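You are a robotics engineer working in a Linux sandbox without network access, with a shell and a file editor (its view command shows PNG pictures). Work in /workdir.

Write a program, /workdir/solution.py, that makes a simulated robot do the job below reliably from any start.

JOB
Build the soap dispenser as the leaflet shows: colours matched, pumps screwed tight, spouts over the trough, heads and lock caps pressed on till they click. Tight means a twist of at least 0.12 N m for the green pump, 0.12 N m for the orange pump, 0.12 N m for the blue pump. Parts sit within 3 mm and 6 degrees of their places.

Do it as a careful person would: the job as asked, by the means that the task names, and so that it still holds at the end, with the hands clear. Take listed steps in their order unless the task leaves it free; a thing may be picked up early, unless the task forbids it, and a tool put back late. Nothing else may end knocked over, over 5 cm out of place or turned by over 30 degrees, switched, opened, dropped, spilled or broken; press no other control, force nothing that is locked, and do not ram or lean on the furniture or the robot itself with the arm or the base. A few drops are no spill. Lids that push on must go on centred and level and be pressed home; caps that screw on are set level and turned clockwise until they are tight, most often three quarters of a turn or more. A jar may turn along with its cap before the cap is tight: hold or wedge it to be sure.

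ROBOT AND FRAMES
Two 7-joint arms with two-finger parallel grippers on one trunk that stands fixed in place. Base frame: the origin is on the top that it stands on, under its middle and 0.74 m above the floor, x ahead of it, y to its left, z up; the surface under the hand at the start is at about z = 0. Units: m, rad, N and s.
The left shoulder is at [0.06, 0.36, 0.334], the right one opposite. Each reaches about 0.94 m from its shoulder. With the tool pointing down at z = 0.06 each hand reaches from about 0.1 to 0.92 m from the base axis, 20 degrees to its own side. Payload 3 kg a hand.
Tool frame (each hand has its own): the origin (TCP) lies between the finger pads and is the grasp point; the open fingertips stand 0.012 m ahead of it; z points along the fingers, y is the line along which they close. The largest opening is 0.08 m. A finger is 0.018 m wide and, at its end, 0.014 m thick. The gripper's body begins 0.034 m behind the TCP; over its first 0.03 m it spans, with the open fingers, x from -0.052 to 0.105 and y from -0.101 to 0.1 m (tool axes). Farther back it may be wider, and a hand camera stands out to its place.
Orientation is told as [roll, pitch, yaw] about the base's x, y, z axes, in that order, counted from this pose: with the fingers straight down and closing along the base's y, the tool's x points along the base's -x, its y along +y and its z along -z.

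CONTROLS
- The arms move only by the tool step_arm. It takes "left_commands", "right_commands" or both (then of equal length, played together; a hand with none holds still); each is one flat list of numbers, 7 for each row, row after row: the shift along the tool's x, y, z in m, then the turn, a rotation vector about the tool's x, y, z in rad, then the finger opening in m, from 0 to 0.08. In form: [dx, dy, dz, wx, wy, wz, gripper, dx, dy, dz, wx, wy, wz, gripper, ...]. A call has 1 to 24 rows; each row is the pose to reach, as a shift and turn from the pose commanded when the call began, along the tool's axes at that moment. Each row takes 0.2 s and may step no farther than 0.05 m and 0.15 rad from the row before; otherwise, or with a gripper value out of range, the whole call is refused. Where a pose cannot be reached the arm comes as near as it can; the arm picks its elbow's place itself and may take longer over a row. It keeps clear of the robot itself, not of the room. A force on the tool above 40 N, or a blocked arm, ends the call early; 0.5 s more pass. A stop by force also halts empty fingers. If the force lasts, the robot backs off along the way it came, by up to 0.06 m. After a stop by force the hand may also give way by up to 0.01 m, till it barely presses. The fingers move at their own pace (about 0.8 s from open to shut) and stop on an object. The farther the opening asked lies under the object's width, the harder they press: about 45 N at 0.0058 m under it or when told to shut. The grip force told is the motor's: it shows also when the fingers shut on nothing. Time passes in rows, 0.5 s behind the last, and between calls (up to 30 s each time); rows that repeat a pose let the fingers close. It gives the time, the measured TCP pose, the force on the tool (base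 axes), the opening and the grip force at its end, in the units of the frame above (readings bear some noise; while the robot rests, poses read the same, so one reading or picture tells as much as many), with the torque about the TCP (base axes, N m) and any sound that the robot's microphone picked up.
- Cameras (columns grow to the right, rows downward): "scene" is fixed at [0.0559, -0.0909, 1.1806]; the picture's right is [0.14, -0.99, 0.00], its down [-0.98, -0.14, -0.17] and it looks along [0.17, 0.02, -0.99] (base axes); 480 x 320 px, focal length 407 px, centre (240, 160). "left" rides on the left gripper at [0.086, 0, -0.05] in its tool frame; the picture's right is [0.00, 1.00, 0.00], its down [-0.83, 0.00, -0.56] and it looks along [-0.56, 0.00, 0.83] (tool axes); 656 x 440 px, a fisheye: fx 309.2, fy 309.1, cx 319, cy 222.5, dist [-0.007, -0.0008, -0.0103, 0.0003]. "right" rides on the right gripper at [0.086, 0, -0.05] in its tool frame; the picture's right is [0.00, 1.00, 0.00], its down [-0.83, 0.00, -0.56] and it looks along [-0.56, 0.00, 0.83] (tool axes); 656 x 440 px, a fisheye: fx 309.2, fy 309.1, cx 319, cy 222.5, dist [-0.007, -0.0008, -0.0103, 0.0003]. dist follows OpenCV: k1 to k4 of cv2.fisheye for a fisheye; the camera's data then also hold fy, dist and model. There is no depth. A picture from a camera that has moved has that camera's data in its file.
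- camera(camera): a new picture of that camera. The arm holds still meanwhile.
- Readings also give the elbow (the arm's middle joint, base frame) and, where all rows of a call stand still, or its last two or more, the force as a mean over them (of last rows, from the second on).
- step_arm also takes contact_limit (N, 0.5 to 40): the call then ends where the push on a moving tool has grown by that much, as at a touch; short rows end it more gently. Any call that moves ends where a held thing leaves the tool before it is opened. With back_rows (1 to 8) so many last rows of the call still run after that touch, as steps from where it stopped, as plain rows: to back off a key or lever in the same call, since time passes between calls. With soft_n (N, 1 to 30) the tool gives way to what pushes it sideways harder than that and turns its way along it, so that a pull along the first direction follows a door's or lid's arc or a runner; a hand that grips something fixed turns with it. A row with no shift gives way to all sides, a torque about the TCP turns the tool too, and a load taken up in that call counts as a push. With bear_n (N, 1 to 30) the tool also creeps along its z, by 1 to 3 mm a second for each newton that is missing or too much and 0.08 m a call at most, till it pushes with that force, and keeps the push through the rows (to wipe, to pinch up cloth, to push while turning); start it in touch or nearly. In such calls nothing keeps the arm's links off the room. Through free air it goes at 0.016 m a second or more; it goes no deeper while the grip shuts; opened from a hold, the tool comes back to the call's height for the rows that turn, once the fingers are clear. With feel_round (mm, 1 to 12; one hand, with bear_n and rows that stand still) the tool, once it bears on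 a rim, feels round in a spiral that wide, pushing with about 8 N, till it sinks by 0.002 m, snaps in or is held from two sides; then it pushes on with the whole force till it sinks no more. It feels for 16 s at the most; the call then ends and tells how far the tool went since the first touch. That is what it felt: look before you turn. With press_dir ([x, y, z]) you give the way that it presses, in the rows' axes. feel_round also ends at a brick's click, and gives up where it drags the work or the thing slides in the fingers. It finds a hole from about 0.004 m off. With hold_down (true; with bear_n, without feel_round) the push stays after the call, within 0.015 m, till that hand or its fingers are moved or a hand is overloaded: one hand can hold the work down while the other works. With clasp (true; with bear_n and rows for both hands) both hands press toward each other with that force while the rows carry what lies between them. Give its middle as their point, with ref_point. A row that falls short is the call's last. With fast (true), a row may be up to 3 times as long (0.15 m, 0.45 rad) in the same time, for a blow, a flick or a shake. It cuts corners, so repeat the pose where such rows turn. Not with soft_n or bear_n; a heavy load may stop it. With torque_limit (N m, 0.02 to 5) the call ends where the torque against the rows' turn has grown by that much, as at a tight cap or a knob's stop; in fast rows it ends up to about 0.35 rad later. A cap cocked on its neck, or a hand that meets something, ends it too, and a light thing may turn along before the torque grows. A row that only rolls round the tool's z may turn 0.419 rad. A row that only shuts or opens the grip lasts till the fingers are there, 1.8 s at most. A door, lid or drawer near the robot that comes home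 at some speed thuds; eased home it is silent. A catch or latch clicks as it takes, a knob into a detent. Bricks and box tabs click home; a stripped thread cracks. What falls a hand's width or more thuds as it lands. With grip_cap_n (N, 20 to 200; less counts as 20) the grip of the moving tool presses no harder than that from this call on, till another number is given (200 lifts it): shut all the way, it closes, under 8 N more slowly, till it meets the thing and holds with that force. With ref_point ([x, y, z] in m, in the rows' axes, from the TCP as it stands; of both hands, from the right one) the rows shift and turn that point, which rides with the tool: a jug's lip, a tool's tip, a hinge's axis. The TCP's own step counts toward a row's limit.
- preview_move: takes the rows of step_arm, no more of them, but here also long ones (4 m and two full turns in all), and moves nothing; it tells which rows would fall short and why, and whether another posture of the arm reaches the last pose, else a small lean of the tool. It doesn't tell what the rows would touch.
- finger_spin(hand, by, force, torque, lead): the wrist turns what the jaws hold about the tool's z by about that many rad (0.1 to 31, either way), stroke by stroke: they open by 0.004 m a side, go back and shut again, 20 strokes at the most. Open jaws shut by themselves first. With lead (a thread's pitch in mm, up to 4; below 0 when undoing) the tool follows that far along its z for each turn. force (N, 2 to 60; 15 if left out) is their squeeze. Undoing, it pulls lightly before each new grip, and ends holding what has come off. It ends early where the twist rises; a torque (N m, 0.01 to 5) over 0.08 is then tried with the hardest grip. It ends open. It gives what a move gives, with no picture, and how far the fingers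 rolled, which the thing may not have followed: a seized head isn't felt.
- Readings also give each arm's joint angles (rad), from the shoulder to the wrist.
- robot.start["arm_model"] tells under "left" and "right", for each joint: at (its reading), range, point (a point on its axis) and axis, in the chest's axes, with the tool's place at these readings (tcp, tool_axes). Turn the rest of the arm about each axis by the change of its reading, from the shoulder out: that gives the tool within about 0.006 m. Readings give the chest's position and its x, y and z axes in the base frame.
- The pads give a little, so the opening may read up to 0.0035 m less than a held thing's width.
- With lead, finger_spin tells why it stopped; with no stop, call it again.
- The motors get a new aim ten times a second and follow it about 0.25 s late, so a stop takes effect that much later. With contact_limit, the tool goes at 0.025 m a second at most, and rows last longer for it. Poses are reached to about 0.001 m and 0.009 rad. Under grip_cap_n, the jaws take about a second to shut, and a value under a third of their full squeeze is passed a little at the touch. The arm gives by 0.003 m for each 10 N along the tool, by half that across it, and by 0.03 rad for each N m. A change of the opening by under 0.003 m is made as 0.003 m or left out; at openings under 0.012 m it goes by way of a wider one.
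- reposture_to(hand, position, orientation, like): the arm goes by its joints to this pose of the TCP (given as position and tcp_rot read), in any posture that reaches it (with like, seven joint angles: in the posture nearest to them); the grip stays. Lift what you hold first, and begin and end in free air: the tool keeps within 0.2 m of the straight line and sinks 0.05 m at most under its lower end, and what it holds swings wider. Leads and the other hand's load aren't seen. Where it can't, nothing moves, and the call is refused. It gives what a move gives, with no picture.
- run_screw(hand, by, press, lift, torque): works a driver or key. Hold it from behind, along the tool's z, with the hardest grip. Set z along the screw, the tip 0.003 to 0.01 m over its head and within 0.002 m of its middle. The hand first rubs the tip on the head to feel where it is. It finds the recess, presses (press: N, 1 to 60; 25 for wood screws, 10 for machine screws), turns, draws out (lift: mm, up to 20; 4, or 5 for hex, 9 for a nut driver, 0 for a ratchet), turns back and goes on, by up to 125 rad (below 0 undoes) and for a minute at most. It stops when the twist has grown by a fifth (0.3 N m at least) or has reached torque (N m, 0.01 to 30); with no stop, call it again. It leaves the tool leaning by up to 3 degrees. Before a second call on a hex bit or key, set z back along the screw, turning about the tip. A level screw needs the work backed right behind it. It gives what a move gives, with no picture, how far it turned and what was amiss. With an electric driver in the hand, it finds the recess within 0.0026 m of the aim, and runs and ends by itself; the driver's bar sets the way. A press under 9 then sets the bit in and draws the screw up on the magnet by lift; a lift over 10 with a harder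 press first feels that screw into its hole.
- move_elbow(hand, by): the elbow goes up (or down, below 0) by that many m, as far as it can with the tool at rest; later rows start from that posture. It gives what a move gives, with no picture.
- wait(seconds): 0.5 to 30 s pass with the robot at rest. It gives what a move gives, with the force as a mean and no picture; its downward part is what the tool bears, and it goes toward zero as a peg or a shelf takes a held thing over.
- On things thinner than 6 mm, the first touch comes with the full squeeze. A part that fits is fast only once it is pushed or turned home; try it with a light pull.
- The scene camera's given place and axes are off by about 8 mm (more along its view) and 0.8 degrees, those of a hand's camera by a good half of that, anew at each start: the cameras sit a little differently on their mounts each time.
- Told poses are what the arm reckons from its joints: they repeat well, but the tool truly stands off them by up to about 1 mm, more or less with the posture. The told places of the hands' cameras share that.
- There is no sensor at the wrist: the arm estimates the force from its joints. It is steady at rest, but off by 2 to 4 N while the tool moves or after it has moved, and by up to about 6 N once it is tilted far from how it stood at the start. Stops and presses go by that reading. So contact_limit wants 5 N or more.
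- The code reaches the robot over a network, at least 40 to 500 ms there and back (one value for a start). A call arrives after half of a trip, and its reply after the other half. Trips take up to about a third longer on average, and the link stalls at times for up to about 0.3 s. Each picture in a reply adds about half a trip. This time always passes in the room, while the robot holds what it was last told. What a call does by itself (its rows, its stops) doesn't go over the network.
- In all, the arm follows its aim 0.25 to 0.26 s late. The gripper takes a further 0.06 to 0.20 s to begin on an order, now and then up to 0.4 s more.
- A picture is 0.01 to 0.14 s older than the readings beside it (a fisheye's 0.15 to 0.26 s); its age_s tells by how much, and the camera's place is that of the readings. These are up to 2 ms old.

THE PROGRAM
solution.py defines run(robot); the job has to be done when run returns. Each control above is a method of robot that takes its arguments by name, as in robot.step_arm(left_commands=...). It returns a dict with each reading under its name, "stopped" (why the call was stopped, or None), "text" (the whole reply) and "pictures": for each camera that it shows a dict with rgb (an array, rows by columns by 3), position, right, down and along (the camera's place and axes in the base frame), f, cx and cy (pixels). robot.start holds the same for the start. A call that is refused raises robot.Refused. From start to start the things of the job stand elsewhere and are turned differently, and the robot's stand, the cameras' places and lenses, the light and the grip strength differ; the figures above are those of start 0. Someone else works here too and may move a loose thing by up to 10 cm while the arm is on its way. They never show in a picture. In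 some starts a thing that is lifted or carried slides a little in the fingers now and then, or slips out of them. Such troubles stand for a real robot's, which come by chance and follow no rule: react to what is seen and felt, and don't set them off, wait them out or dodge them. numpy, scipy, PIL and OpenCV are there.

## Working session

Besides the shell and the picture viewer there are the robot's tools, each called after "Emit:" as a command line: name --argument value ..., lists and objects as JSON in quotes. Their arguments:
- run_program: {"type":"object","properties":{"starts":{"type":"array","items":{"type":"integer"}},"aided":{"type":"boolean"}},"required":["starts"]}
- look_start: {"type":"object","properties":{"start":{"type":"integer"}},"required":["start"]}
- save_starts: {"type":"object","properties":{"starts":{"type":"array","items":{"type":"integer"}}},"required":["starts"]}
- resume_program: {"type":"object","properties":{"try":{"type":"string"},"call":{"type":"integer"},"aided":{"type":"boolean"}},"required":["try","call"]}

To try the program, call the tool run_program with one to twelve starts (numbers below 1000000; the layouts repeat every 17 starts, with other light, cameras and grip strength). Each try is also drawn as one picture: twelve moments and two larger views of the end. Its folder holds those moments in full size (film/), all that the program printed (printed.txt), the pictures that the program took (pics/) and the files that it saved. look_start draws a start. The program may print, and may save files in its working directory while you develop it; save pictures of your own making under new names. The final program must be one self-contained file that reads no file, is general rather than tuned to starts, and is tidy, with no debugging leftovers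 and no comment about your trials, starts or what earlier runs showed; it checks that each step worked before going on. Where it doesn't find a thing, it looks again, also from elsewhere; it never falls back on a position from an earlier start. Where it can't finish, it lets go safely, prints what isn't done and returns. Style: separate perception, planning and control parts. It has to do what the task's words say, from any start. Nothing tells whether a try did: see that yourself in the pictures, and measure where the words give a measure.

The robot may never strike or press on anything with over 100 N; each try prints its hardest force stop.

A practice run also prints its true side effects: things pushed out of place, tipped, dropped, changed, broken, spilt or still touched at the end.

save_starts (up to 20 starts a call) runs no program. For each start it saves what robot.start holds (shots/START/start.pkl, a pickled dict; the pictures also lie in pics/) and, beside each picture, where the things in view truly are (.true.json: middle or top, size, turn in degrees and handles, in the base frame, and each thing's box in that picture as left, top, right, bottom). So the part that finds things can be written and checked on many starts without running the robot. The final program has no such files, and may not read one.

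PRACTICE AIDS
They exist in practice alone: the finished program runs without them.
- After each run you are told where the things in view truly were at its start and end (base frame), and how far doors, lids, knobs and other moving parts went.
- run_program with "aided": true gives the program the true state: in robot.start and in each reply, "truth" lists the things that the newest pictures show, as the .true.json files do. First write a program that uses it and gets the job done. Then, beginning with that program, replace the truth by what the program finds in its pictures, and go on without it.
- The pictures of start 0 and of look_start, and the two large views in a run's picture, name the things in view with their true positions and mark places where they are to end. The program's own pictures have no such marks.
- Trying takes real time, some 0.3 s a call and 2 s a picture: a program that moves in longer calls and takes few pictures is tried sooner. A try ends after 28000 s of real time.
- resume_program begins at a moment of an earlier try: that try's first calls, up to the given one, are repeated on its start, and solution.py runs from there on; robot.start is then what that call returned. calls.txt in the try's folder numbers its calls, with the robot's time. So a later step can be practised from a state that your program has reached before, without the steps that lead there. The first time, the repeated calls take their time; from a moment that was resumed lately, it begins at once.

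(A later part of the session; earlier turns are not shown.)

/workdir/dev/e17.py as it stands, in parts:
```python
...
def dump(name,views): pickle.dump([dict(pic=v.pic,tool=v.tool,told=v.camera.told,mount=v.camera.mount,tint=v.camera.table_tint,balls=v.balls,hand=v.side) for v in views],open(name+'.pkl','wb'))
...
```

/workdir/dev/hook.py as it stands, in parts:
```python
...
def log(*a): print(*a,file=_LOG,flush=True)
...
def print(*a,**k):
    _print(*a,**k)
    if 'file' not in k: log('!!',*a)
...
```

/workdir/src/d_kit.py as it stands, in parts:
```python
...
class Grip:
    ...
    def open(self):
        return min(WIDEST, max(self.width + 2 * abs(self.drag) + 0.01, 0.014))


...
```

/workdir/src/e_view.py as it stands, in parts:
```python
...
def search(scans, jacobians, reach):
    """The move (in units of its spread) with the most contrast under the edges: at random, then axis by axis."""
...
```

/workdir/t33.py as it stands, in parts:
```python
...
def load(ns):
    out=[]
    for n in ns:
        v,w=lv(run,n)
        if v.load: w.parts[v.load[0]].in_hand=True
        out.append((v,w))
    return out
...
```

View /workdir/pics/a.png

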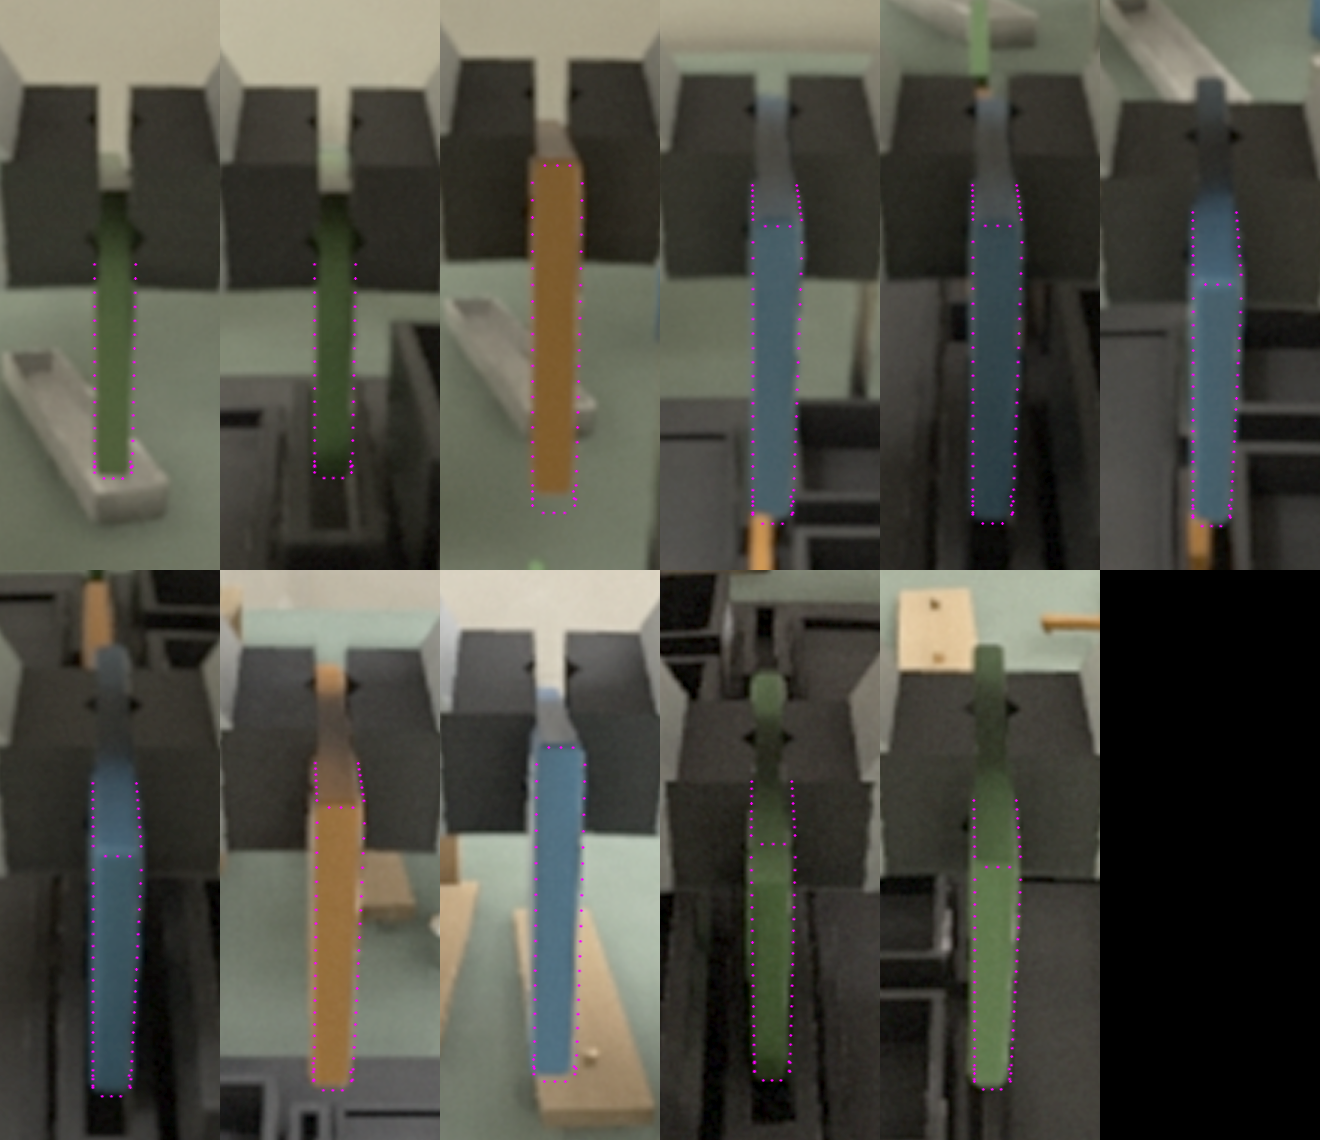

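```bash
cd /workdir
ls -d runs/0[23][0-9]_start* | sed 's/_start.*//' | uniq -c | tail -9; cat > t80.py <<'E'
# gathers the in-hand views with truth
from lib import *
import re
out=[]
for f in sorted(glob.glob('runs/03[1-9]_start*/log.txt')):
    run=f[:-8]; cur=None
    for l in open(f):
        if 'took True' in l: cur=[]; out.append((run,cur))
        m=re.search(r'hand v(\d+) before T',l)
        if m and cur is not None: cur.append(int(m[1]))
data=[]
for run,ns in out:
    if not ns: continue
    ds=[pickle.load(open(f'{run}/v{n}.pkl','rb')) for n in ns[:2]]
    k=ds[0]['load'][0]
    if k in (0,1,2,3,7): data.append((run,ns[:2],k))
pickle.dump(data,open('inhand.pkl','wb')); print(len(data),sum(k<3 for _,_,k in data))
E
python t80.py; cat /tmp/t21.out | tail -n +5
```

```text
     12 runs/029
      3 runs/030
      3 runs/031
      2 runs/032
      2 runs/033
      1 runs/034
      1 runs/035
      1 runs/036
     12 runs/037
115 84
12 RELAY-bar:l0.0+0.1+0.3 plat plat:l2.9+0.4+0.4 plat:r0.6+1.0+1.9 trou bott bott bott bar cap:r1.2+1.3+0.1 cap pump pump pump head head:r1.8+0.2+1.4 head 136
```

```bash
cd /workdir && cat /tmp/t21.out | tail -40 && wc -l src/*.py && cat src/a_geom.py src/b_shape.py
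```

```text
2 RELAY-bar:l0.0+0.3+0.3 plat plat plat:l2.3+1.6+0.2 trou bott bott bott bar cap cap pump pump pump RELAY-head:r4.3+2.0+0.6 head head head 55
3 RELAY-cap:r5.7+1.5+0.2 RELAY-head:r5.2+1.0+0.5 plat plat RELAY-plat:l2.2+0.4+0.8 plat trou bott bott bott bar cap cap pump pump pump head head:r0.6+1.6+0.6 head:l0.3+2.2+0.2 100
6 RELAY-bar:l0.0+0.4+0.3 plat plat plat trou bott bott bott bar cap cap:l1.2+1.6+0.2 pump pump pump head head:r1.8+0.5+0.2 head 50
7 RELAY-bar:l0.0+0.3+0.3 plat plat plat trou:l2.3+0.7+0.6 bott bott RELAY-bott:r4.9+1.2+0.1 bott bar cap cap pump pump pump head head head 50
12 RELAY-bar:l0.0+0.1+0.3 plat plat:l2.9+0.4+0.4 plat:r0.6+1.0+1.9 trou bott bott bott bar cap:r1.2+1.3+0.1 cap pump pump pump head head:r1.8+0.2+1.4 head 136
13 RELAY-bar:r4.0+0.3+0.2 RELAY-plat:l2.2+1.2+0.4 plat plat:l0.3+2.2+0.8 RELAY-plat:l2.2+0.6+0.4 plat trou bott bott bott bar cap cap pump pump pump RELAY-head:l4.0+0.1+0.6 head head head 80
16 RELAY-bar:r0.0+0.4+0.3 plat:l0.9+2.8+1.1 plat:l0.6+1.4+1.0 plat trou bott bott bott bar cap cap pump pump pump head head head 116
1 RELAY-bar:r0.0+0.3+0.3 RELAY-plat:l1.1+1.9+0.2 plat:l2.3+0.2+2.5 plat:l3.2+0.8+0.4 RELAY-plat:l1.2+0.4+0.2 plat:l0.0+0.1+2.5 trou:l1.6+0.2+2.8 bott:r1.2+1.9+0.4 bott bott bar cap cap pump pump pump head:l1.5+4.4+1.7 head head 199
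11 RELAY-bar:l5.0+0.4+0.3 plat plat:r2.0+0.4+0.3 plat:l2.3+1.6+0.2 trou bott bott bott bar cap cap pump pump pump head head head 47
0 RELAY-bar:l0.0+0.1+0.3 plat plat plat trou bott bott bott bar cap cap pump pump pump head head head:r0.9+1.8+0.2 62
4 plat plat plat trou bott bott bott RELAY-bar:l4.0+0.3+0.2 bar cap cap pump pump pump head head head 29
5 plat plat plat:l2.3+1.7+0.8 trou bott bott bott bar cap cap pump pump pump head:r2.1+2.3+0.8 head:r2.1+0.8+0.1 head 58
8 plat plat plat trou bott bott bott bar cap cap pump pump pump head:r0.9+1.2+1.4 head RELAY-head:l2.1+1.3+0.5 head 75
9 RELAY-bar:r0.0+0.4+0.3 RELAY-plat:l2.2+0.9+1.0 plat plat:l3.2+0.5+0.4 plat:l0.9+0.6+1.3 trou:l1.3+0.3+1.8 bott bott bott bar cap cap pump pump pump head head head 51
   103 src/a_geom.py
   195 src/b_shape.py
   105 src/c_arm.py
   254 src/d_kit.py
   278 src/e_view.py
   391 src/f_find.py
   516 src/g_plan.py
   197 src/h_control.py
    94 src/i_scout.py
   308 src/j_job.py
  2441 total
"""Builds the three-bottle soap dispenser of the leaflet with two arms and their hand cameras.

Parts of the program: geometry, shapes of the kit, perception, planning, control, and the job itself.
All lengths are in metres, all poses are 4 x 4 matrices in the base frame unless said otherwise.
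"""
import copy
import functools
import itertools
import math
from dataclasses import dataclass, field, replace

import cv2
import numpy as np
from scipy import ndimage
from scipy.sparse import csgraph
from scipy.spatial.transform import Rotation

HANDS = ("left", "right")
OTHER = {"left": "right", "right": "left"}
COLOURS = ("green", "orange", "blue")
MM = 0.001
RANDOM = np.random.default_rng(0)


# ======================================================================================
# Geometry
# ======================================================================================

def pose(shift=(0, 0, 0), turn=(0, 0, 0)):
    """Pose from a shift and a rotation vector."""
    matrix = np.eye(4)
    matrix[:3, :3] = cv2.Rodrigues(np.array(turn, float))[0]
    matrix[:3, 3] = shift
    return matrix


def planar(x=0.0, y=0.0, z=0.0, yaw=0.0):
    return pose((x, y, z), (0, 0, yaw))


def inverse(matrix):
    result = np.eye(4)
    result[:3, :3] = matrix[:3, :3].T
    result[:3, 3] = -matrix[:3, :3].T @ matrix[:3, 3]
    return result


def apply(matrix, points):
    return np.asarray(points) @ matrix[:3, :3].T + matrix[:3, 3]


def shifted(matrix, shift):
    result = matrix.copy()
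    result[:3, 3] += shift
    return result


def raised(matrix, height):
    return shifted(matrix, (0, 0, height))


def turn_of(matrix):
    return Rotation.from_matrix(matrix[:3, :3]).as_rotvec()


def yaw_of(matrix):
    return math.atan2(matrix[1, 0], matrix[0, 0])


def tilt_of(matrix):
    return math.acos(min(1.0, matrix[2, 2]))


def wrap(angle, period=2 * math.pi):
    return (angle + period / 2) % period - period / 2


def distance(a, b):
    return float(np.linalg.norm(a[:3, 3] - b[:3, 3]))


def angle_between(a, b):
    return math.acos(max(-1.0, min(1.0, (np.sum(a[:3, :3] * b[:3, :3]) - 1) / 2)))


def between(a, b, shares):
    """The poses that lie the given shares of the straight way from a to b."""
    turn, shift = turn_of(inverse(a) @ b), b[:3, 3] - a[:3, 3]
    return [shifted(a @ pose(turn=share * turn), share * shift) for share in shares]


def spread(x=0.0, y=0.0, z=0.0, roll=0.0, pitch=0.0, yaw=0.0):
    """How far a pose may be off, in millimetres and degrees."""
    return np.r_[MM * np.array([x, y, z]), np.radians([roll, pitch, yaw])]


def unit(vectors):
    return vectors / (np.linalg.norm(vectors, axis=-1, keepdims=True) + 1e-12)


TOOL_DOWN = pose(turn=(0, math.pi, 0))


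class Boxes:
    """A batch of oriented boxes."""

    def __init__(self, poses, halves):
        self.poses = np.asarray(poses, float)
        self.halves = np.broadcast_to(halves, self.poses.shape[:-2] + (3,))

    @classmethod
    def spanning(cls, spans):
        """Boxes along the axes, each given by its ranges in x, y and z."""
        spans = np.array(spans, float).reshape(-1, 3, 2)
        poses = np.tile(np.eye(4), (len(spans), 1, 1))
        poses[:, :3, 3] = spans.mean(2)
        return cls(poses, np.ptp(spans, axis=2) / 2)

    @classmethod
    def joined(cls, batches):
        return cls(np.concatenate([batch.poses for batch in batches]),
                   np.concatenate([batch.halves for batch in batches]))

    def __getitem__(self, index):
        return Boxes(self.poses[index], self.halves[index])

    def at(self, poses):
        """The boxes carried to a pose, or to each of many."""
        return Boxes(poses[..., None, :, :] @ self.poses, self.halves)

    def grown(self, margin):
        return Boxes(self.poses, self.halves + margin)

    def corners(self):
        local = np.array(list(itertools.product((-1, 1), repeat=3))) * self.halves[:, None]
        return local @ self.poses[:, :3, :3].swapaxes(1, 2) + self.poses[:, None, :3, 3]

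    def bounds(self):
        reach = (np.abs(self.poses[..., :3, :3]) @ self.halves[..., None])[..., 0]
        return self.poses[..., :3, 3] - reach, self.poses[..., :3, 3] + reach

    def gaps_to_points(self, points):
        """Distance of each point from each box; the boxes are on the last axis."""
        local = (points[..., None, :, :] - self.poses[..., None, :3, 3]) @ self.poses[..., :3, :3]
        return np.linalg.norm(np.maximum(np.abs(local) - self.halves[..., None, :], 0), axis=-1).swapaxes(-1, -2)

    def gaps_to(self, others, enough):
        """Least gap between each of these boxes and the others, by separating axes; capped at enough."""
        mine = Boxes(self.poses.reshape(-1, 4, 4), self.halves.reshape(-1, 3))
        (low, high), (other_low, other_high) = mine.bounds(), others.bounds()
        near = np.flatnonzero(np.all((other_low < high.max(0) + enough) & (other_high > low.min(0) - enough), 1))
        i, j = np.nonzero(np.all((other_low[near] < high[:, None] + enough)
                                 & (other_high[near] > low[:, None] - enough), 2))
        a, b = mine[i], others[near[j]]
        axes_a, axes_b = a.poses[:, :3, :3], b.poses[:, :3, :3]
        crossed = np.cross(axes_a[..., None], axes_b[:, :, None], axis=1).reshape(-1, 3, 9)
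        axes = unit(np.concatenate([axes_a, axes_b, crossed], 2).swapaxes(1, 2))
        apart = (np.abs(axes @ (b.poses[:, :3, 3:] - a.poses[:, :3, 3:]))
                 - np.abs(axes @ axes_a) @ a.halves[..., None] - np.abs(axes @ axes_b) @ b.halves[..., None])[..., 0]
        gaps = np.full(len(low), enough, float)
        np.minimum.at(gaps, i, np.where(np.linalg.norm(axes, axis=2) > 0.5, apart, -1).max(1, initial=-1))
        return gaps.reshape(self.poses.shape[:-2])

    def depths(self, eye, rays):
        """How far each ray runs from the eye to the first box, and whether it comes in through a top face."""
        axes = self.poses[:, :3, :3]
        start = np.einsum("bij,bi->bj", axes, eye - self.poses[:, :3, 3])[:, :, None]
        pace = 1 / (axes.swapaxes(1, 2) @ rays.T + 1e-12)
        middle, half = -start * pace, self.halves[:, :, None] * np.abs(pace)
        enter = middle - half
        near = enter.max(1)
        return near, (middle + half).min(1), enter[:, 2] >= near


class Shape:
    """A rigid thing of boxes and upright cylinders, with the edges that show in a picture. Built in millimetres."""

    def __init__(self, spacing=2.0):
        self.spacing = spacing * MM
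        self.spans = []
        self.cylinders = []
        self.holes = []
        self.plain = []
        self.points = np.zeros((0, 3))
        self.tangents = np.zeros((0, 3))

    def _add(self, points, tangents):
        self.points = np.vstack([self.points, points])
        self.tangents = np.vstack([self.tangents, tangents])

    def line(self, a, b):
        a, b = MM * np.array(a), MM * np.array(b)
        count = max(3, round(np.linalg.norm(b - a) / self.spacing))
        share = (np.arange(count)[:, None] + 1) / (count + 1)
        self._add(a + share * (b - a), np.tile(unit(b - a), (count, 1)))

    def circle(self, x, y, z, radius):
        count = max(16, round(2 * math.pi * radius * MM / self.spacing))
        angles = np.arange(count) * 2 * math.pi / count
        cos, sin, zero = np.cos(angles), np.sin(angles), np.zeros(count)
        self._add(MM * np.c_[x + radius * cos, y + radius * sin, zero + z], np.c_[-sin, cos, zero])

    def rectangle(self, x, y, z, length, width):
        corners = [(x + i * length / 2, y + j * width / 2, z) for i, j in ((1, 1), (-1, 1), (-1, -1), (1, -1))]
        for a, b in zip(corners, corners[1:] + corners[:1]):
            self.line(a, b)
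        return corners

    def solid(self, x, y, low, high, length, width):
        self.spans.append(MM * np.array([(x - length / 2, x + length / 2), (y - width / 2, y + width / 2), (low, high)]))
        return self

    def box(self, x, y, low, high, length, width):
        for a, b in zip(self.rectangle(x, y, low, length, width), self.rectangle(x, y, high, length, width)):
            self.line(a, b)
        return self.solid(x, y, low, high, length, width)

    def frame(self, x, y, low, high, length, width, wall):
        """Four walls round an opening of the given length and width."""
        for side in (-1, 1):
            self.solid(x + side * (length + wall) / 2, y, low, high, wall, width + 2 * wall)
            self.solid(x, y + side * (width + wall) / 2, low, high, length, wall)
        self.rectangle(x, y, high, length, width)
        self.rectangle(x, y, high, length + 2 * wall, width + 2 * wall)
        return self

    def cylinder(self, x, y, low, high, radius, foot=True, plain=False):
        """An upright cylinder; a plain one does not have the colour of the thing."""
        self.cylinders.append(MM * np.array([x, y, radius, low, high]))
        self.plain.append(plain)
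        for z in (low, high)[not foot:]:
            self.circle(x, y, z, radius)
        return self

    def hole(self, x, y, low, high, radius):
        self.holes.append(MM * np.array([x, y, radius, low]))
        self.circle(x, y, high, radius)
        return self

    def boxes(self):
        return Boxes.spanning(self.spans)

    def hull(self):
        """Boxes that cover the whole thing."""
        return Boxes.spanning(self.spans + [((x - r, x + r), (y - r, y + r), (low, high))
                                            for x, y, r, low, high in self.cylinders])

    def outline(self):
        """One box round the whole thing."""
        low, high = self.hull.bounds()
        return Boxes.spanning(np.c_[low.min(0), high.max(0)])

    def edges(self, eye):
        """Edge points and their tangents as seen from eye, the flanks of the cylinders included."""
        points, tangents = [self.points], [self.tangents]
        for x, y, radius, low, high in self.cylinders:
            away = math.hypot(eye[0] - x, eye[1] - y)
            if away > 1.3 * radius:
                count = max(1, round((high - low) / self.spacing))
                heights = low + (np.arange(count) + 0.5) * (high - low) / count
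                for side in (-1, 1):
                    angle = math.atan2(eye[1] - y, eye[0] - x) + side * math.acos(radius / away)
                    foot = (x + radius * math.cos(angle), y + radius * math.sin(angle))
                    points.append(np.c_[np.tile(foot, (count, 1)), heights])
                    tangents.append(np.tile((0.0, 0.0, 1.0), (count, 1)))
        return np.vstack(points), np.vstack(tangents)

    def cast(self, eye, rays):
        """Depth of the first surface that each ray meets, whether it faces up and whether it has the thing's colour."""
        def within_circle(x, y, radius):
            dx, dy = eye[0] - x, eye[1] - y
            a = rays[:, 0] ** 2 + rays[:, 1] ** 2 + 1e-12
            b = dx * rays[:, 0] + dy * rays[:, 1]
            square = b * b - a * (dx * dx + dy * dy - radius * radius)
            root = np.sqrt(np.maximum(square, 0))
            return np.where(square > 0, (-b - root) / a, np.inf), np.where(square > 0, (-b + root) / a, -np.inf)

        def at_height(z):
            return (z - eye[2]) / (rays[:, 2] + 1e-12)

        crossings = [self.boxes.depths(eye, rays)]
        for x, y, radius, low, high in self.cylinders:
            enter, leave = within_circle(x, y, radius)
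            first, last = np.sort([at_height(low), at_height(high)], axis=0)
            crossings.append((np.maximum(enter, first), np.minimum(leave, last), first >= enter))
        near, far, on_top = (np.vstack(column) for column in zip(*crossings))
        for x, y, radius, low in self.holes:
            enter, leave = within_circle(x, y, radius)
            leave = np.minimum(leave, np.where(at_height(low) > 0, at_height(low), np.inf))
            inside = (enter < near) & (near < leave)
            near, on_top = np.where(inside, leave, near), on_top & ~inside
        near = np.where((near < far) & (near > 0), near, np.inf)
        first, each = near.argmin(0), np.arange(len(rays))
        hit = np.isfinite(near[first, each])
        return near[first, each], hit & on_top[first, each], hit & ~np.array([False] * len(self.spans) + self.plain)[first]
```

```bash
cd /workdir && cat src/c_arm.py src/d_kit.py
```

```text
# ======================================================================================
# Arm kinematics
# ======================================================================================

class Arm:
    """Kinematics of one seven-joint arm. Postures are arrays whose last axis holds the joint angles."""

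    OFFSETS = (0, 0, 0, 0.0825, -0.0825, 0, 0.088)
    LENGTHS = (0.333, 0, 0.316, 0, 0.384, 0, 0)
    TWISTS = (0, -1, 1, 1, -1, 1, 1)
    READING_RANGE = np.array([(-2.862, -1.728, -2.862, 0.105, -2.862, -0.576, -3.647),
                              (2.862, 1.728, 2.862, 3.037, 2.862, 3.124, 2.077)])
    TOOL = planar(z=0.207, yaw=0.75 * math.pi)
    ZERO = np.array([0, 0, 0, 0, 0, math.pi, math.pi / 4])

    def __init__(self, hand):
        self.hand = hand
        self.side = 1 if hand == "left" else -1
        self.base = planar(0.06, 0.36 * self.side, 0.001)
        self.signs = np.array([-self.side, 1, -self.side, -1, -self.side, -1, -self.side])
        self.low, self.high = np.sort(self.from_readings(self.READING_RANGE), axis=0)
        self.links = [pose((a, 0, 0), (twist * math.pi / 2, 0, 0)) @ planar(z=d)
                      for a, d, twist in zip(self.OFFSETS, self.LENGTHS, self.TWISTS)]

    def from_readings(self, readings):
        return self.signs * readings + self.ZERO

    def to_readings(self, posture):
        return self.signs * (posture - self.ZERO)

    def _joint(self, index, angles):
        turn = np.zeros(np.shape(angles) + (4, 4))
        turn[..., 0, 0] = turn[..., 1, 1] = np.cos(angles)
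        turn[..., 1, 0] = np.sin(angles)
        turn[..., 0, 1] = -turn[..., 1, 0]
        turn[..., 2, 2] = turn[..., 3, 3] = 1
        return self.links[index] @ turn

    def frames(self, postures):
        """Poses of the base, the seven links and the tool."""
        frames = [np.broadcast_to(self.base, postures.shape[:-1] + (4, 4))]
        for index in range(7):
            frames.append(frames[-1] @ self._joint(index, postures[..., index]))
        return np.stack(frames + [frames[-1] @ self.TOOL], -3)

    def tool(self, postures):
        return self.frames(postures)[..., -1, :, :]

    def slack(self, postures):
        """Distance of the joints from their nearest limit."""
        return np.minimum(postures - self.low, self.high - postures).min(-1)

    def postures(self, tool, samples=120):
        """A spread of all postures that reach the tool pose, in closed form for each angle of the last joint."""
        q7 = np.linspace(self.low[6], self.high[6], samples)
        wrist = inverse(self.base) @ tool @ inverse(self.TOOL) @ np.linalg.inv(self._joint(6, q7))
        shoulder = np.einsum("nij,ni->nj", wrist[:, :3, :3], (0, 0, self.LENGTHS[0]) - wrist[:, :3, 3])
        offset, upper, lower = self.OFFSETS[3], self.LENGTHS[2], self.LENGTHS[4]
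        a, b = math.hypot(upper, offset), math.hypot(lower, offset)
        with np.errstate(invalid="ignore"):
            q4 = (np.arccos((a * a + b * b - np.sum(shoulder ** 2, 1)) / (2 * a * b)) - math.pi
                  - math.atan2(offset, upper) - math.atan2(offset, lower))
            across = offset - offset * np.cos(q4) - upper * np.sin(q4)
            along = -lower + offset * np.sin(q4) - upper * np.cos(q4)
            spread = np.arccos(along / np.hypot(shoulder[:, 0], shoulder[:, 1]))
        found = []
        for sign in (-1, 1):
            q6 = (np.arctan2(shoulder[:, 0], shoulder[:, 1]) + sign * spread) % (2 * math.pi)
            forward = shoulder[:, 0] * np.cos(q6) - shoulder[:, 1] * np.sin(q6)
            q5 = np.arctan2(shoulder[:, 2] / across, forward / across)
            forearm = self._joint(3, q4) @ self._joint(4, q5) @ self._joint(5, q6)
            turn = wrist[:, :3, :3] @ forearm[:, :3, :3].transpose(0, 2, 1)
            for flip in (-1, 1):
                q1 = np.arctan2(flip * turn[:, 1, 2], flip * turn[:, 0, 2])
                q2 = flip * np.arccos(np.clip(turn[:, 2, 2], -1, 1))
                q3 = np.arctan2(flip * turn[:, 2, 1], -flip * turn[:, 2, 0])
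                found.append(np.c_[q1, q2, q3, q4, q5, q6, q7])
        found = np.vstack(found)
        return found[self.slack(found) > 0]

    def jacobian(self, frames):
        axes, points = frames[..., 1:8, :3, 2], frames[..., 1:8, :3, 3]
        swing = np.cross(axes, frames[..., 8:, :3, 3] - points)
        return np.concatenate([swing, axes], -1).swapaxes(-1, -2)

    def agility(self, frames):
        """The Jacobian's least singular value. Where it is small, the force that the arm reckons is far off."""
        return np.linalg.svd(self.jacobian(frames), compute_uv=False)[..., -1]

    def follow(self, postures, tool):
        """The nearest postures that reach a tool pose close by, and which of them got there."""
        for _ in range(5):
            frames = self.frames(postures)
            now = frames[..., -1, :, :]
            error = np.concatenate([tool[:3, 3] - now[..., :3, 3],
                                    np.cross(now[..., :3, :3], tool[:3, :3], axis=-2).sum(-1) / 2], -1)
            if np.abs(error).max() < 1e-5:
                break
            jacobian = self.jacobian(frames)
            square = jacobian @ jacobian.swapaxes(-1, -2) + 1e-5 * np.eye(6)
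            postures = postures + (jacobian.swapaxes(-1, -2) @ np.linalg.solve(square, error[..., None]))[..., 0]
        return postures, np.abs(error).max(-1) < 1e-3


ARMS = {hand: Arm(hand) for hand in HANDS}
# ======================================================================================
# The kit: shapes, grips and seats
# ======================================================================================

FINGER_AHEAD = 0.012
FINGER_HALF_WIDTH = 0.009
WIDEST = 0.08
TILTS = np.radians([0, 12, -12, 24, -24, 36, -36, 47, -47])
ROUGH = 4.0

GRIPPER_BODY = Boxes.spanning(MM * np.array([
    ((-22, 22), (-103, 102), (-110, -34)), ((-32, 32), (-45, 45), (-126, -90)), ((-52, -20), (-17, 17), (-80, -45)),
    ((20, 85), (-8, 8), (-95, -62)), ((-22, 22), (-90, -40), (-145, -100))]))
CAMERA_BODY = Boxes.spanning(MM * np.array([((-26, 8.6), (-17, 17), (-25.5, -2))])).at(pose((0.086, 0, -0.05), (0, -0.594, 0)))
PALM = Boxes.joined([GRIPPER_BODY, CAMERA_BODY])


def fingers(opening):
    """Boxes round the two fingers in the tool's frame, from the tips to the knuckles."""
    steps = ((9, 0, 14.5, -7, 12), (10, 0, 20, -16, -7), (11, 0, 27, -34, -16))
    return Boxes.spanning([((-half * MM, half * MM), (side * (opening / 2 + inner * MM), side * (opening / 2 + outer * MM)),
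                            (back * MM, front * MM)) for side in (-1, 1) for half, inner, outer, back, front in steps])


@dataclass(eq=False)
class Grip:
    """A way to hold a part."""
    tool: np.ndarray    # the tool's pose in the part's frame
    width: float        # between the pads
    cost: float
    drag: float         # the hand comes down that far to one side, and the closing fingers draw the part over

    @property
    def rough(self):
        """Good enough to bring the part out into the open, but not to fit it."""
        return self.cost >= ROUGH

    @property
    def open(self):
        return min(WIDEST, max(self.width + 2 * abs(self.drag) + 0.01, 0.014))


def grips(tips, width, yaws, cost=0.0, xs=(0,), y=0.0, drags=(0,)):
    """Grips from above at each tilt, with the lowest corner of the fingers at the height tips. In mm and degrees."""
    def height(tilt):
        return tips * MM + FINGER_AHEAD * math.cos(tilt) + FINGER_HALF_WIDTH * abs(math.sin(tilt))

    return [Grip(planar(x * MM, y * MM, height(tilt), math.radians(yaw)) @ TOOL_DOWN @ pose(turn=(0, tilt, 0)),
                 width * MM, cost + 1.5 * abs(tilt), drag * MM) for x in xs for drag in drags for yaw in yaws for tilt in TILTS]


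def edge_grips(cost, tilts, x=0.0, z=16.3, rolls=(0,)):
    """Grips on a plate that may lie flat, reaching just past its middle: across its length, or rolled, across its height."""
    for tilt, roll in itertools.product(np.radians(tilts), np.radians(rolls)):
        tool = pose((x * MM, 0, z * MM), (0, roll, 0)) @ planar(yaw=math.pi / 2) @ TOOL_DOWN @ pose(turn=(0, tilt, 0))
        reach = FINGER_AHEAD * abs(tool[1, 2]) + FINGER_HALF_WIDTH * abs(tool[1, 0])
        yield Grip(shifted(tool, (0, np.sign(tool[1, 2]) * (MM - reach), 0)), (32 if roll else 44) * MM, cost, 0.0)


@dataclass(eq=False)
class Kind:
    """What is known of a kind of thing beforehand."""
    name: str
    shape: Shape
    turns: int = 2           # it looks the same after this share of a full turn
    grips: tuple = ()
    entry: float = 0.0       # how far it goes down into or over its seat
    proud: float = 0.0       # how far it stands over its seat before it is pressed or screwed home
    fall: float = 0.0        # how far over its seat it may be let go
    give: tuple = (0, 0, 3)  # how it may move between the fingers, as for spread
    lift: float = 0.004      # how far it has to rise to come free of where it is kept
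    level: float = 0.0       # height in mm at which its outline from above is sought
    sure: float = 0.45       # support from which its fit is believed
    matte: bool = True       # its upward faces are brighter than its walls
    tint: str = "grey"       # of a thing without a colour of its own
    rests: tuple = (np.eye(4),)   # ways in which it may rest, over a point of the table
    twins: tuple = (0.0,)    # turns after which its outline from above may be mistaken for itself

    @property
    def fine_grips(self):
        return [grip for grip in self.grips if not grip.rough]

    @property
    def symmetries(self):
        return [planar(yaw=2 * math.pi * step / self.turns) for step in range(self.turns)]


BAYS = dict(zip(COLOURS, (-66, 0, 66)))
POSTS = (-113, 113)
DECK, FLOOR, POCKET_Y, SLOT_Y, RECESS_Y = 8.5, 10.2, 26.8, -9.5, -36.6
SHOULDER, BAR_THICKNESS = 82.3, 6.0
ROUND = 24
CLUTTER = 0.11      # height of the things that anybody may have moved


def resting(height, roll=0):
    return pose((0, 0, height * MM), (math.radians(roll), 0, 0))


def stand_shape():
    shape = Shape(4.0).box(0, 0, 0, DECK, 253, 121.2).frame(0, RECESS_Y, DECK, 13.9, 193.2, 34.6, 2.2)
    for x in BAYS.values():
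        shape.frame(x, POCKET_Y, DECK, 29.6, 47.6, 47.6, 3.1).frame(x, SLOT_Y, DECK, 19.5, 45.5, 5, 3.3)
    for x in POSTS:
        shape.cylinder(x, POCKET_Y, DECK, 106.6, 3.6, foot=False, plain=True)
    return shape


def bar_shape():
    shape = Shape(3.0).box(0, 0, 0, 6.7, 248.4, 46.3)
    for x, radius in [(x, 12.9) for x in BAYS.values()] + [(x, 4.4) for x in POSTS]:
        shape.hole(x, 0, -50, 6.7, radius)
    return shape


STAND = Kind("stand", stand_shape(), turns=1, level=6, twins=(0, math.pi))
FLAT = resting(2, 90)
RIGHTING = [*edge_grips(2.2, [57], z=24.5), *edge_grips(2.2, [-39], z=28.5)]     # they can stand a flat plate up
FETCHING = [grip for x, z, rolls in ((0, 16, [0]), (0, 7, [0]), (0, 26, [0]), (0, 16.3, [90]), (13, 16.3, [90]), (-13, 16.3, [90]))
            for tilts, cost in (([90, -90], ROUGH), ([70, -70, 110, -110], ROUGH + 0.5)) for grip in edge_grips(cost, tilts, x, z, rolls)]
PLATE = Kind("name plate", Shape(1.5).box(0, 0, 0.3, 32.3, 43.4, 4), entry=0.0107, fall=0.004, give=(3, 0, 4, 0, 5), lift=0.008,
             level=27, rests=(resting(0), FLAT),
             grips=grips(17.5, 4, [0]) + grips(22.8, 4, [0], 0.8) + grips(17.5, 4, [0], 1, xs=(-14, 14)) + grips(22.8, 44, [90], 2)
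             + RIGHTING + FETCHING)
TROUGH = Kind("trough", Shape(3.0).frame(0, 0, 0, 16.9, 184.6, 26.5, 2.85).solid(0, 0, 0, 2, 185, 27), entry=0.005,
              give=(3, 0, 4, 0, 4, 0.3), level=9,
              grips=grips(5.2, 2.7, [0, 180], y=-14.65) + grips(5.2, 2.7, [0, 180], 1, xs=(-45, 45), y=-14.65)
              + grips(5.2, 2.7, [90], 2, xs=(-93.65, 93.65)) + grips(3, 32, [0], ROUGH, xs=(0, -45, 45, -80, 80)))
BOTTLE = Kind("bottle", Shape().box(0, 0, 0.7, 81.5, 44.6, 44.6).cylinder(0, 0, 81.5, 102, 11.6).hole(0, 0, 10, 102, 8.7),
              turns=4, entry=0.0208, level=42, rests=(resting(0), resting(22.7, 90)), twins=(0, 0.5, -0.5),
              grips=grips(70, 46, [0]) + grips(85, 23.2, [0, 22, 45, 68], ROUGH))
BAR = Kind("lock bar", bar_shape(), entry=0.0202, fall=0.0065, give=(3, 0, 4, 0, 5, 0.3), level=3, rests=(resting(0), resting(12)),
           grips=grips(-5, 46, [0]) + grips(1, 46, [0], 0.8) + grips(-4, 46, [0], ROUGH, xs=(0, -45, 45), drags=(0, -13, 13))
           + grips(1, 46, [0], ROUGH + 1, xs=(0, -45, 45), drags=(0, -13, 13)))
CAP = Kind("lock cap", Shape(1.2).cylinder(0, 0, 0, 15.4, 9.45).cylinder(0, 0, 15.4, 19.1, 6.6, foot=False, plain=True),
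           turns=ROUND, entry=0.0105, proud=0.002, level=18, sure=0.6, matte=False,
           grips=grips(3, 19, [0]) + grips(8, 19, [0], ROUGH) + grips(6, 19, [0], ROUGH + 0.5, drags=(-25, 25)))
PUMP = Kind("pump", Shape(1.5).cylinder(0, 0, 0, 19, 16).cylinder(0, 0, 19, 25, 7.3)
            .cylinder(0, 0, 25, 36.5, 3.5, plain=True).cylinder(0, 0, -66, 0, 2.6, plain=True),
            turns=ROUND, entry=0.08, proud=0.0065, lift=0.068, level=9, rests=(resting(90),), grips=grips(3, 32, [0]))
NODDING = resting(5, 20)
HEAD = Kind("pump head", Shape(1.5).cylinder(0, 0, 0, 14, 10.3).cylinder(0, 0, 14, 19.5, 11.5)
            .box(0, -30.5, 13.2, 19.3, 6.6, 41), turns=1, entry=0.0115, proud=0.005, give=(0, 0, 2, 0, 0, 6), lift=0.01, level=15,
            rests=(resting(0), resting(8), NODDING),
            grips=grips(3, 23, [90, -90]) + grips(9, 23, [90, -90], 0.6) + grips(6, 23, [65, 115, -65, -115], 1.2)
            + grips(9, 62.5, [0, 180], ROUGH, y=-19.75) + grips(9, 6.6, [90, -90], ROUGH + 0.5, y=-30)
            + grips(6, 23, [90, -90], ROUGH + 0.5, drags=(-23, 23)))

HOLDER_SLOTS = [planar(x, 0, 0.006) for x in (-0.07, 0, 0.07)]
HOLDER = Kind("plate holder", Shape(3.0).box(0, 0, 0, 13, 201, 40), level=9, tint="wood")
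RACK = Kind("pump rack", Shape(3.0).box(0, 0, 82, 90, 210, 52).box(0, 0, 0, 7, 210, 72)
            .solid(-101, 0, 7, 82, 8, 52).solid(101, 0, 7, 82, 8, 52), level=45, tint="wood")
CRADLE = Kind("bar rest", Shape().solid(0, 0, 0, 6, 200, 30).solid(-93, 0, 0, 12, 14, 72).solid(93, 0, 0, 12, 14, 72))
BOARD = Kind("head board", Shape(3.0).box(0, 0, 0, 8, 200, 40).solid(-70, 0, 8, 16, 6, 6).solid(0, 0, 8, 16, 6, 6)
             .solid(70, 0, 8, 16, 6, 6), level=6, tint="wood")
LEAFLET = Kind("leaflet", Shape(8.0).box(0, 153, -1, 0, 420, 306).solid(0, 158, -100, -8, 410, 286), turns=1, matte=False,
               rests=(resting(0, 62),))


@dataclass(eq=False)
class Thing:
    """One thing on the table, what it rests on, and for a part of the kit its seat in the stand's frame."""
    kind: Kind
    colour: str = ""
    seat: np.ndarray = None
    pose: np.ndarray = None
    on: "Thing" = None
    in_hand: bool = False
    askew: bool = False                         # it has fallen, and may lie any way
    fast: bool = False                          # pressed home or screwed tight
    failed: set = field(default_factory=set)    # the hands and grips with which it could not be taken

    def __str__(self):
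        return f"{self.colour} {self.kind.name}".strip()

    @property
    def seated(self):
        return self.on is not None and self.on.kind is STAND

    @property
    def tint(self):
        return self.colour or self.kind.tint

    @property
    def loose(self):
        return self.pose is not None and not self.seated and not self.in_hand

    @property
    def done(self):
        return self.seated and (self.fast or not self.kind.proud)

    @property
    def hull(self):
        return self.kind.shape.hull.at(self.pose)


def alike(part, place):
    return [place @ turn for turn in part.kind.symmetries]


def kit():
    """The parts in the leaflet's order."""
    def part(kind, x, y, z, colour=""):
        return Thing(kind, colour, planar(x * MM, y * MM, z * MM))

    def one_in_each_bay(kind, y, z):
        return [part(kind, x, y, z, colour) for colour, x in BAYS.items()]

    bar_top = FLOOR + SHOULDER + BAR_THICKNESS
    return (one_in_each_bay(PLATE, SLOT_Y, FLOOR) + [part(TROUGH, 0, RECESS_Y, FLOOR)]
            + one_in_each_bay(BOTTLE, POCKET_Y, FLOOR) + [part(BAR, 0, POCKET_Y, FLOOR + SHOULDER)]
            + [part(CAP, x, POCKET_Y, bar_top + 0.3) for x in POSTS]
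            + one_in_each_bay(PUMP, POCKET_Y, bar_top + 1.8) + one_in_each_bay(HEAD, POCKET_Y, bar_top + 28.5))


class World:
    """Everything that is known about the table, the things on it and the two arms."""

    def __init__(self):
        self.parts = kit()
        self.fixtures = [Thing(kind) for kind in (STAND, LEAFLET, RACK, HOLDER, BOARD, CRADLE)]
        self.stand, self.leaflet, self.rack, self.holder, self.board, self.cradle = self.fixtures
        self.table = None
        self.room = None
        self.postures = {}

    @property
    def things(self):
        return [thing for thing in self.fixtures + self.parts if thing.pose is not None and not thing.in_hand]

    def besides(self, *things):
        return [thing for thing in self.things if thing not in things]

    @property
    def seated(self):
        return [part for part in self.parts if part.seated]

    def of_kind(self, kind):
        return [thing for thing in self.fixtures + self.parts if thing.kind is kind]

    def part(self, kind, colour=""):
        return next(part for part in self.of_kind(kind) if part.colour == colour)

    def goal(self, part, like=None):
        """The part's pose in its seat; of those that look the same, the one nearest to the given pose."""
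        goals = alike(part, self.stand.pose @ part.seat)
        return goals[0] if like is None else min(goals, key=lambda goal: angle_between(goal, like))

    def move(self, thing, place):
        """Moves a thing, and with it whatever rests on it."""
        for rider in self.parts:
            if rider.on is thing and thing.pose is not None:
                rider.pose = place @ inverse(thing.pose) @ rider.pose
        thing.pose = place
```

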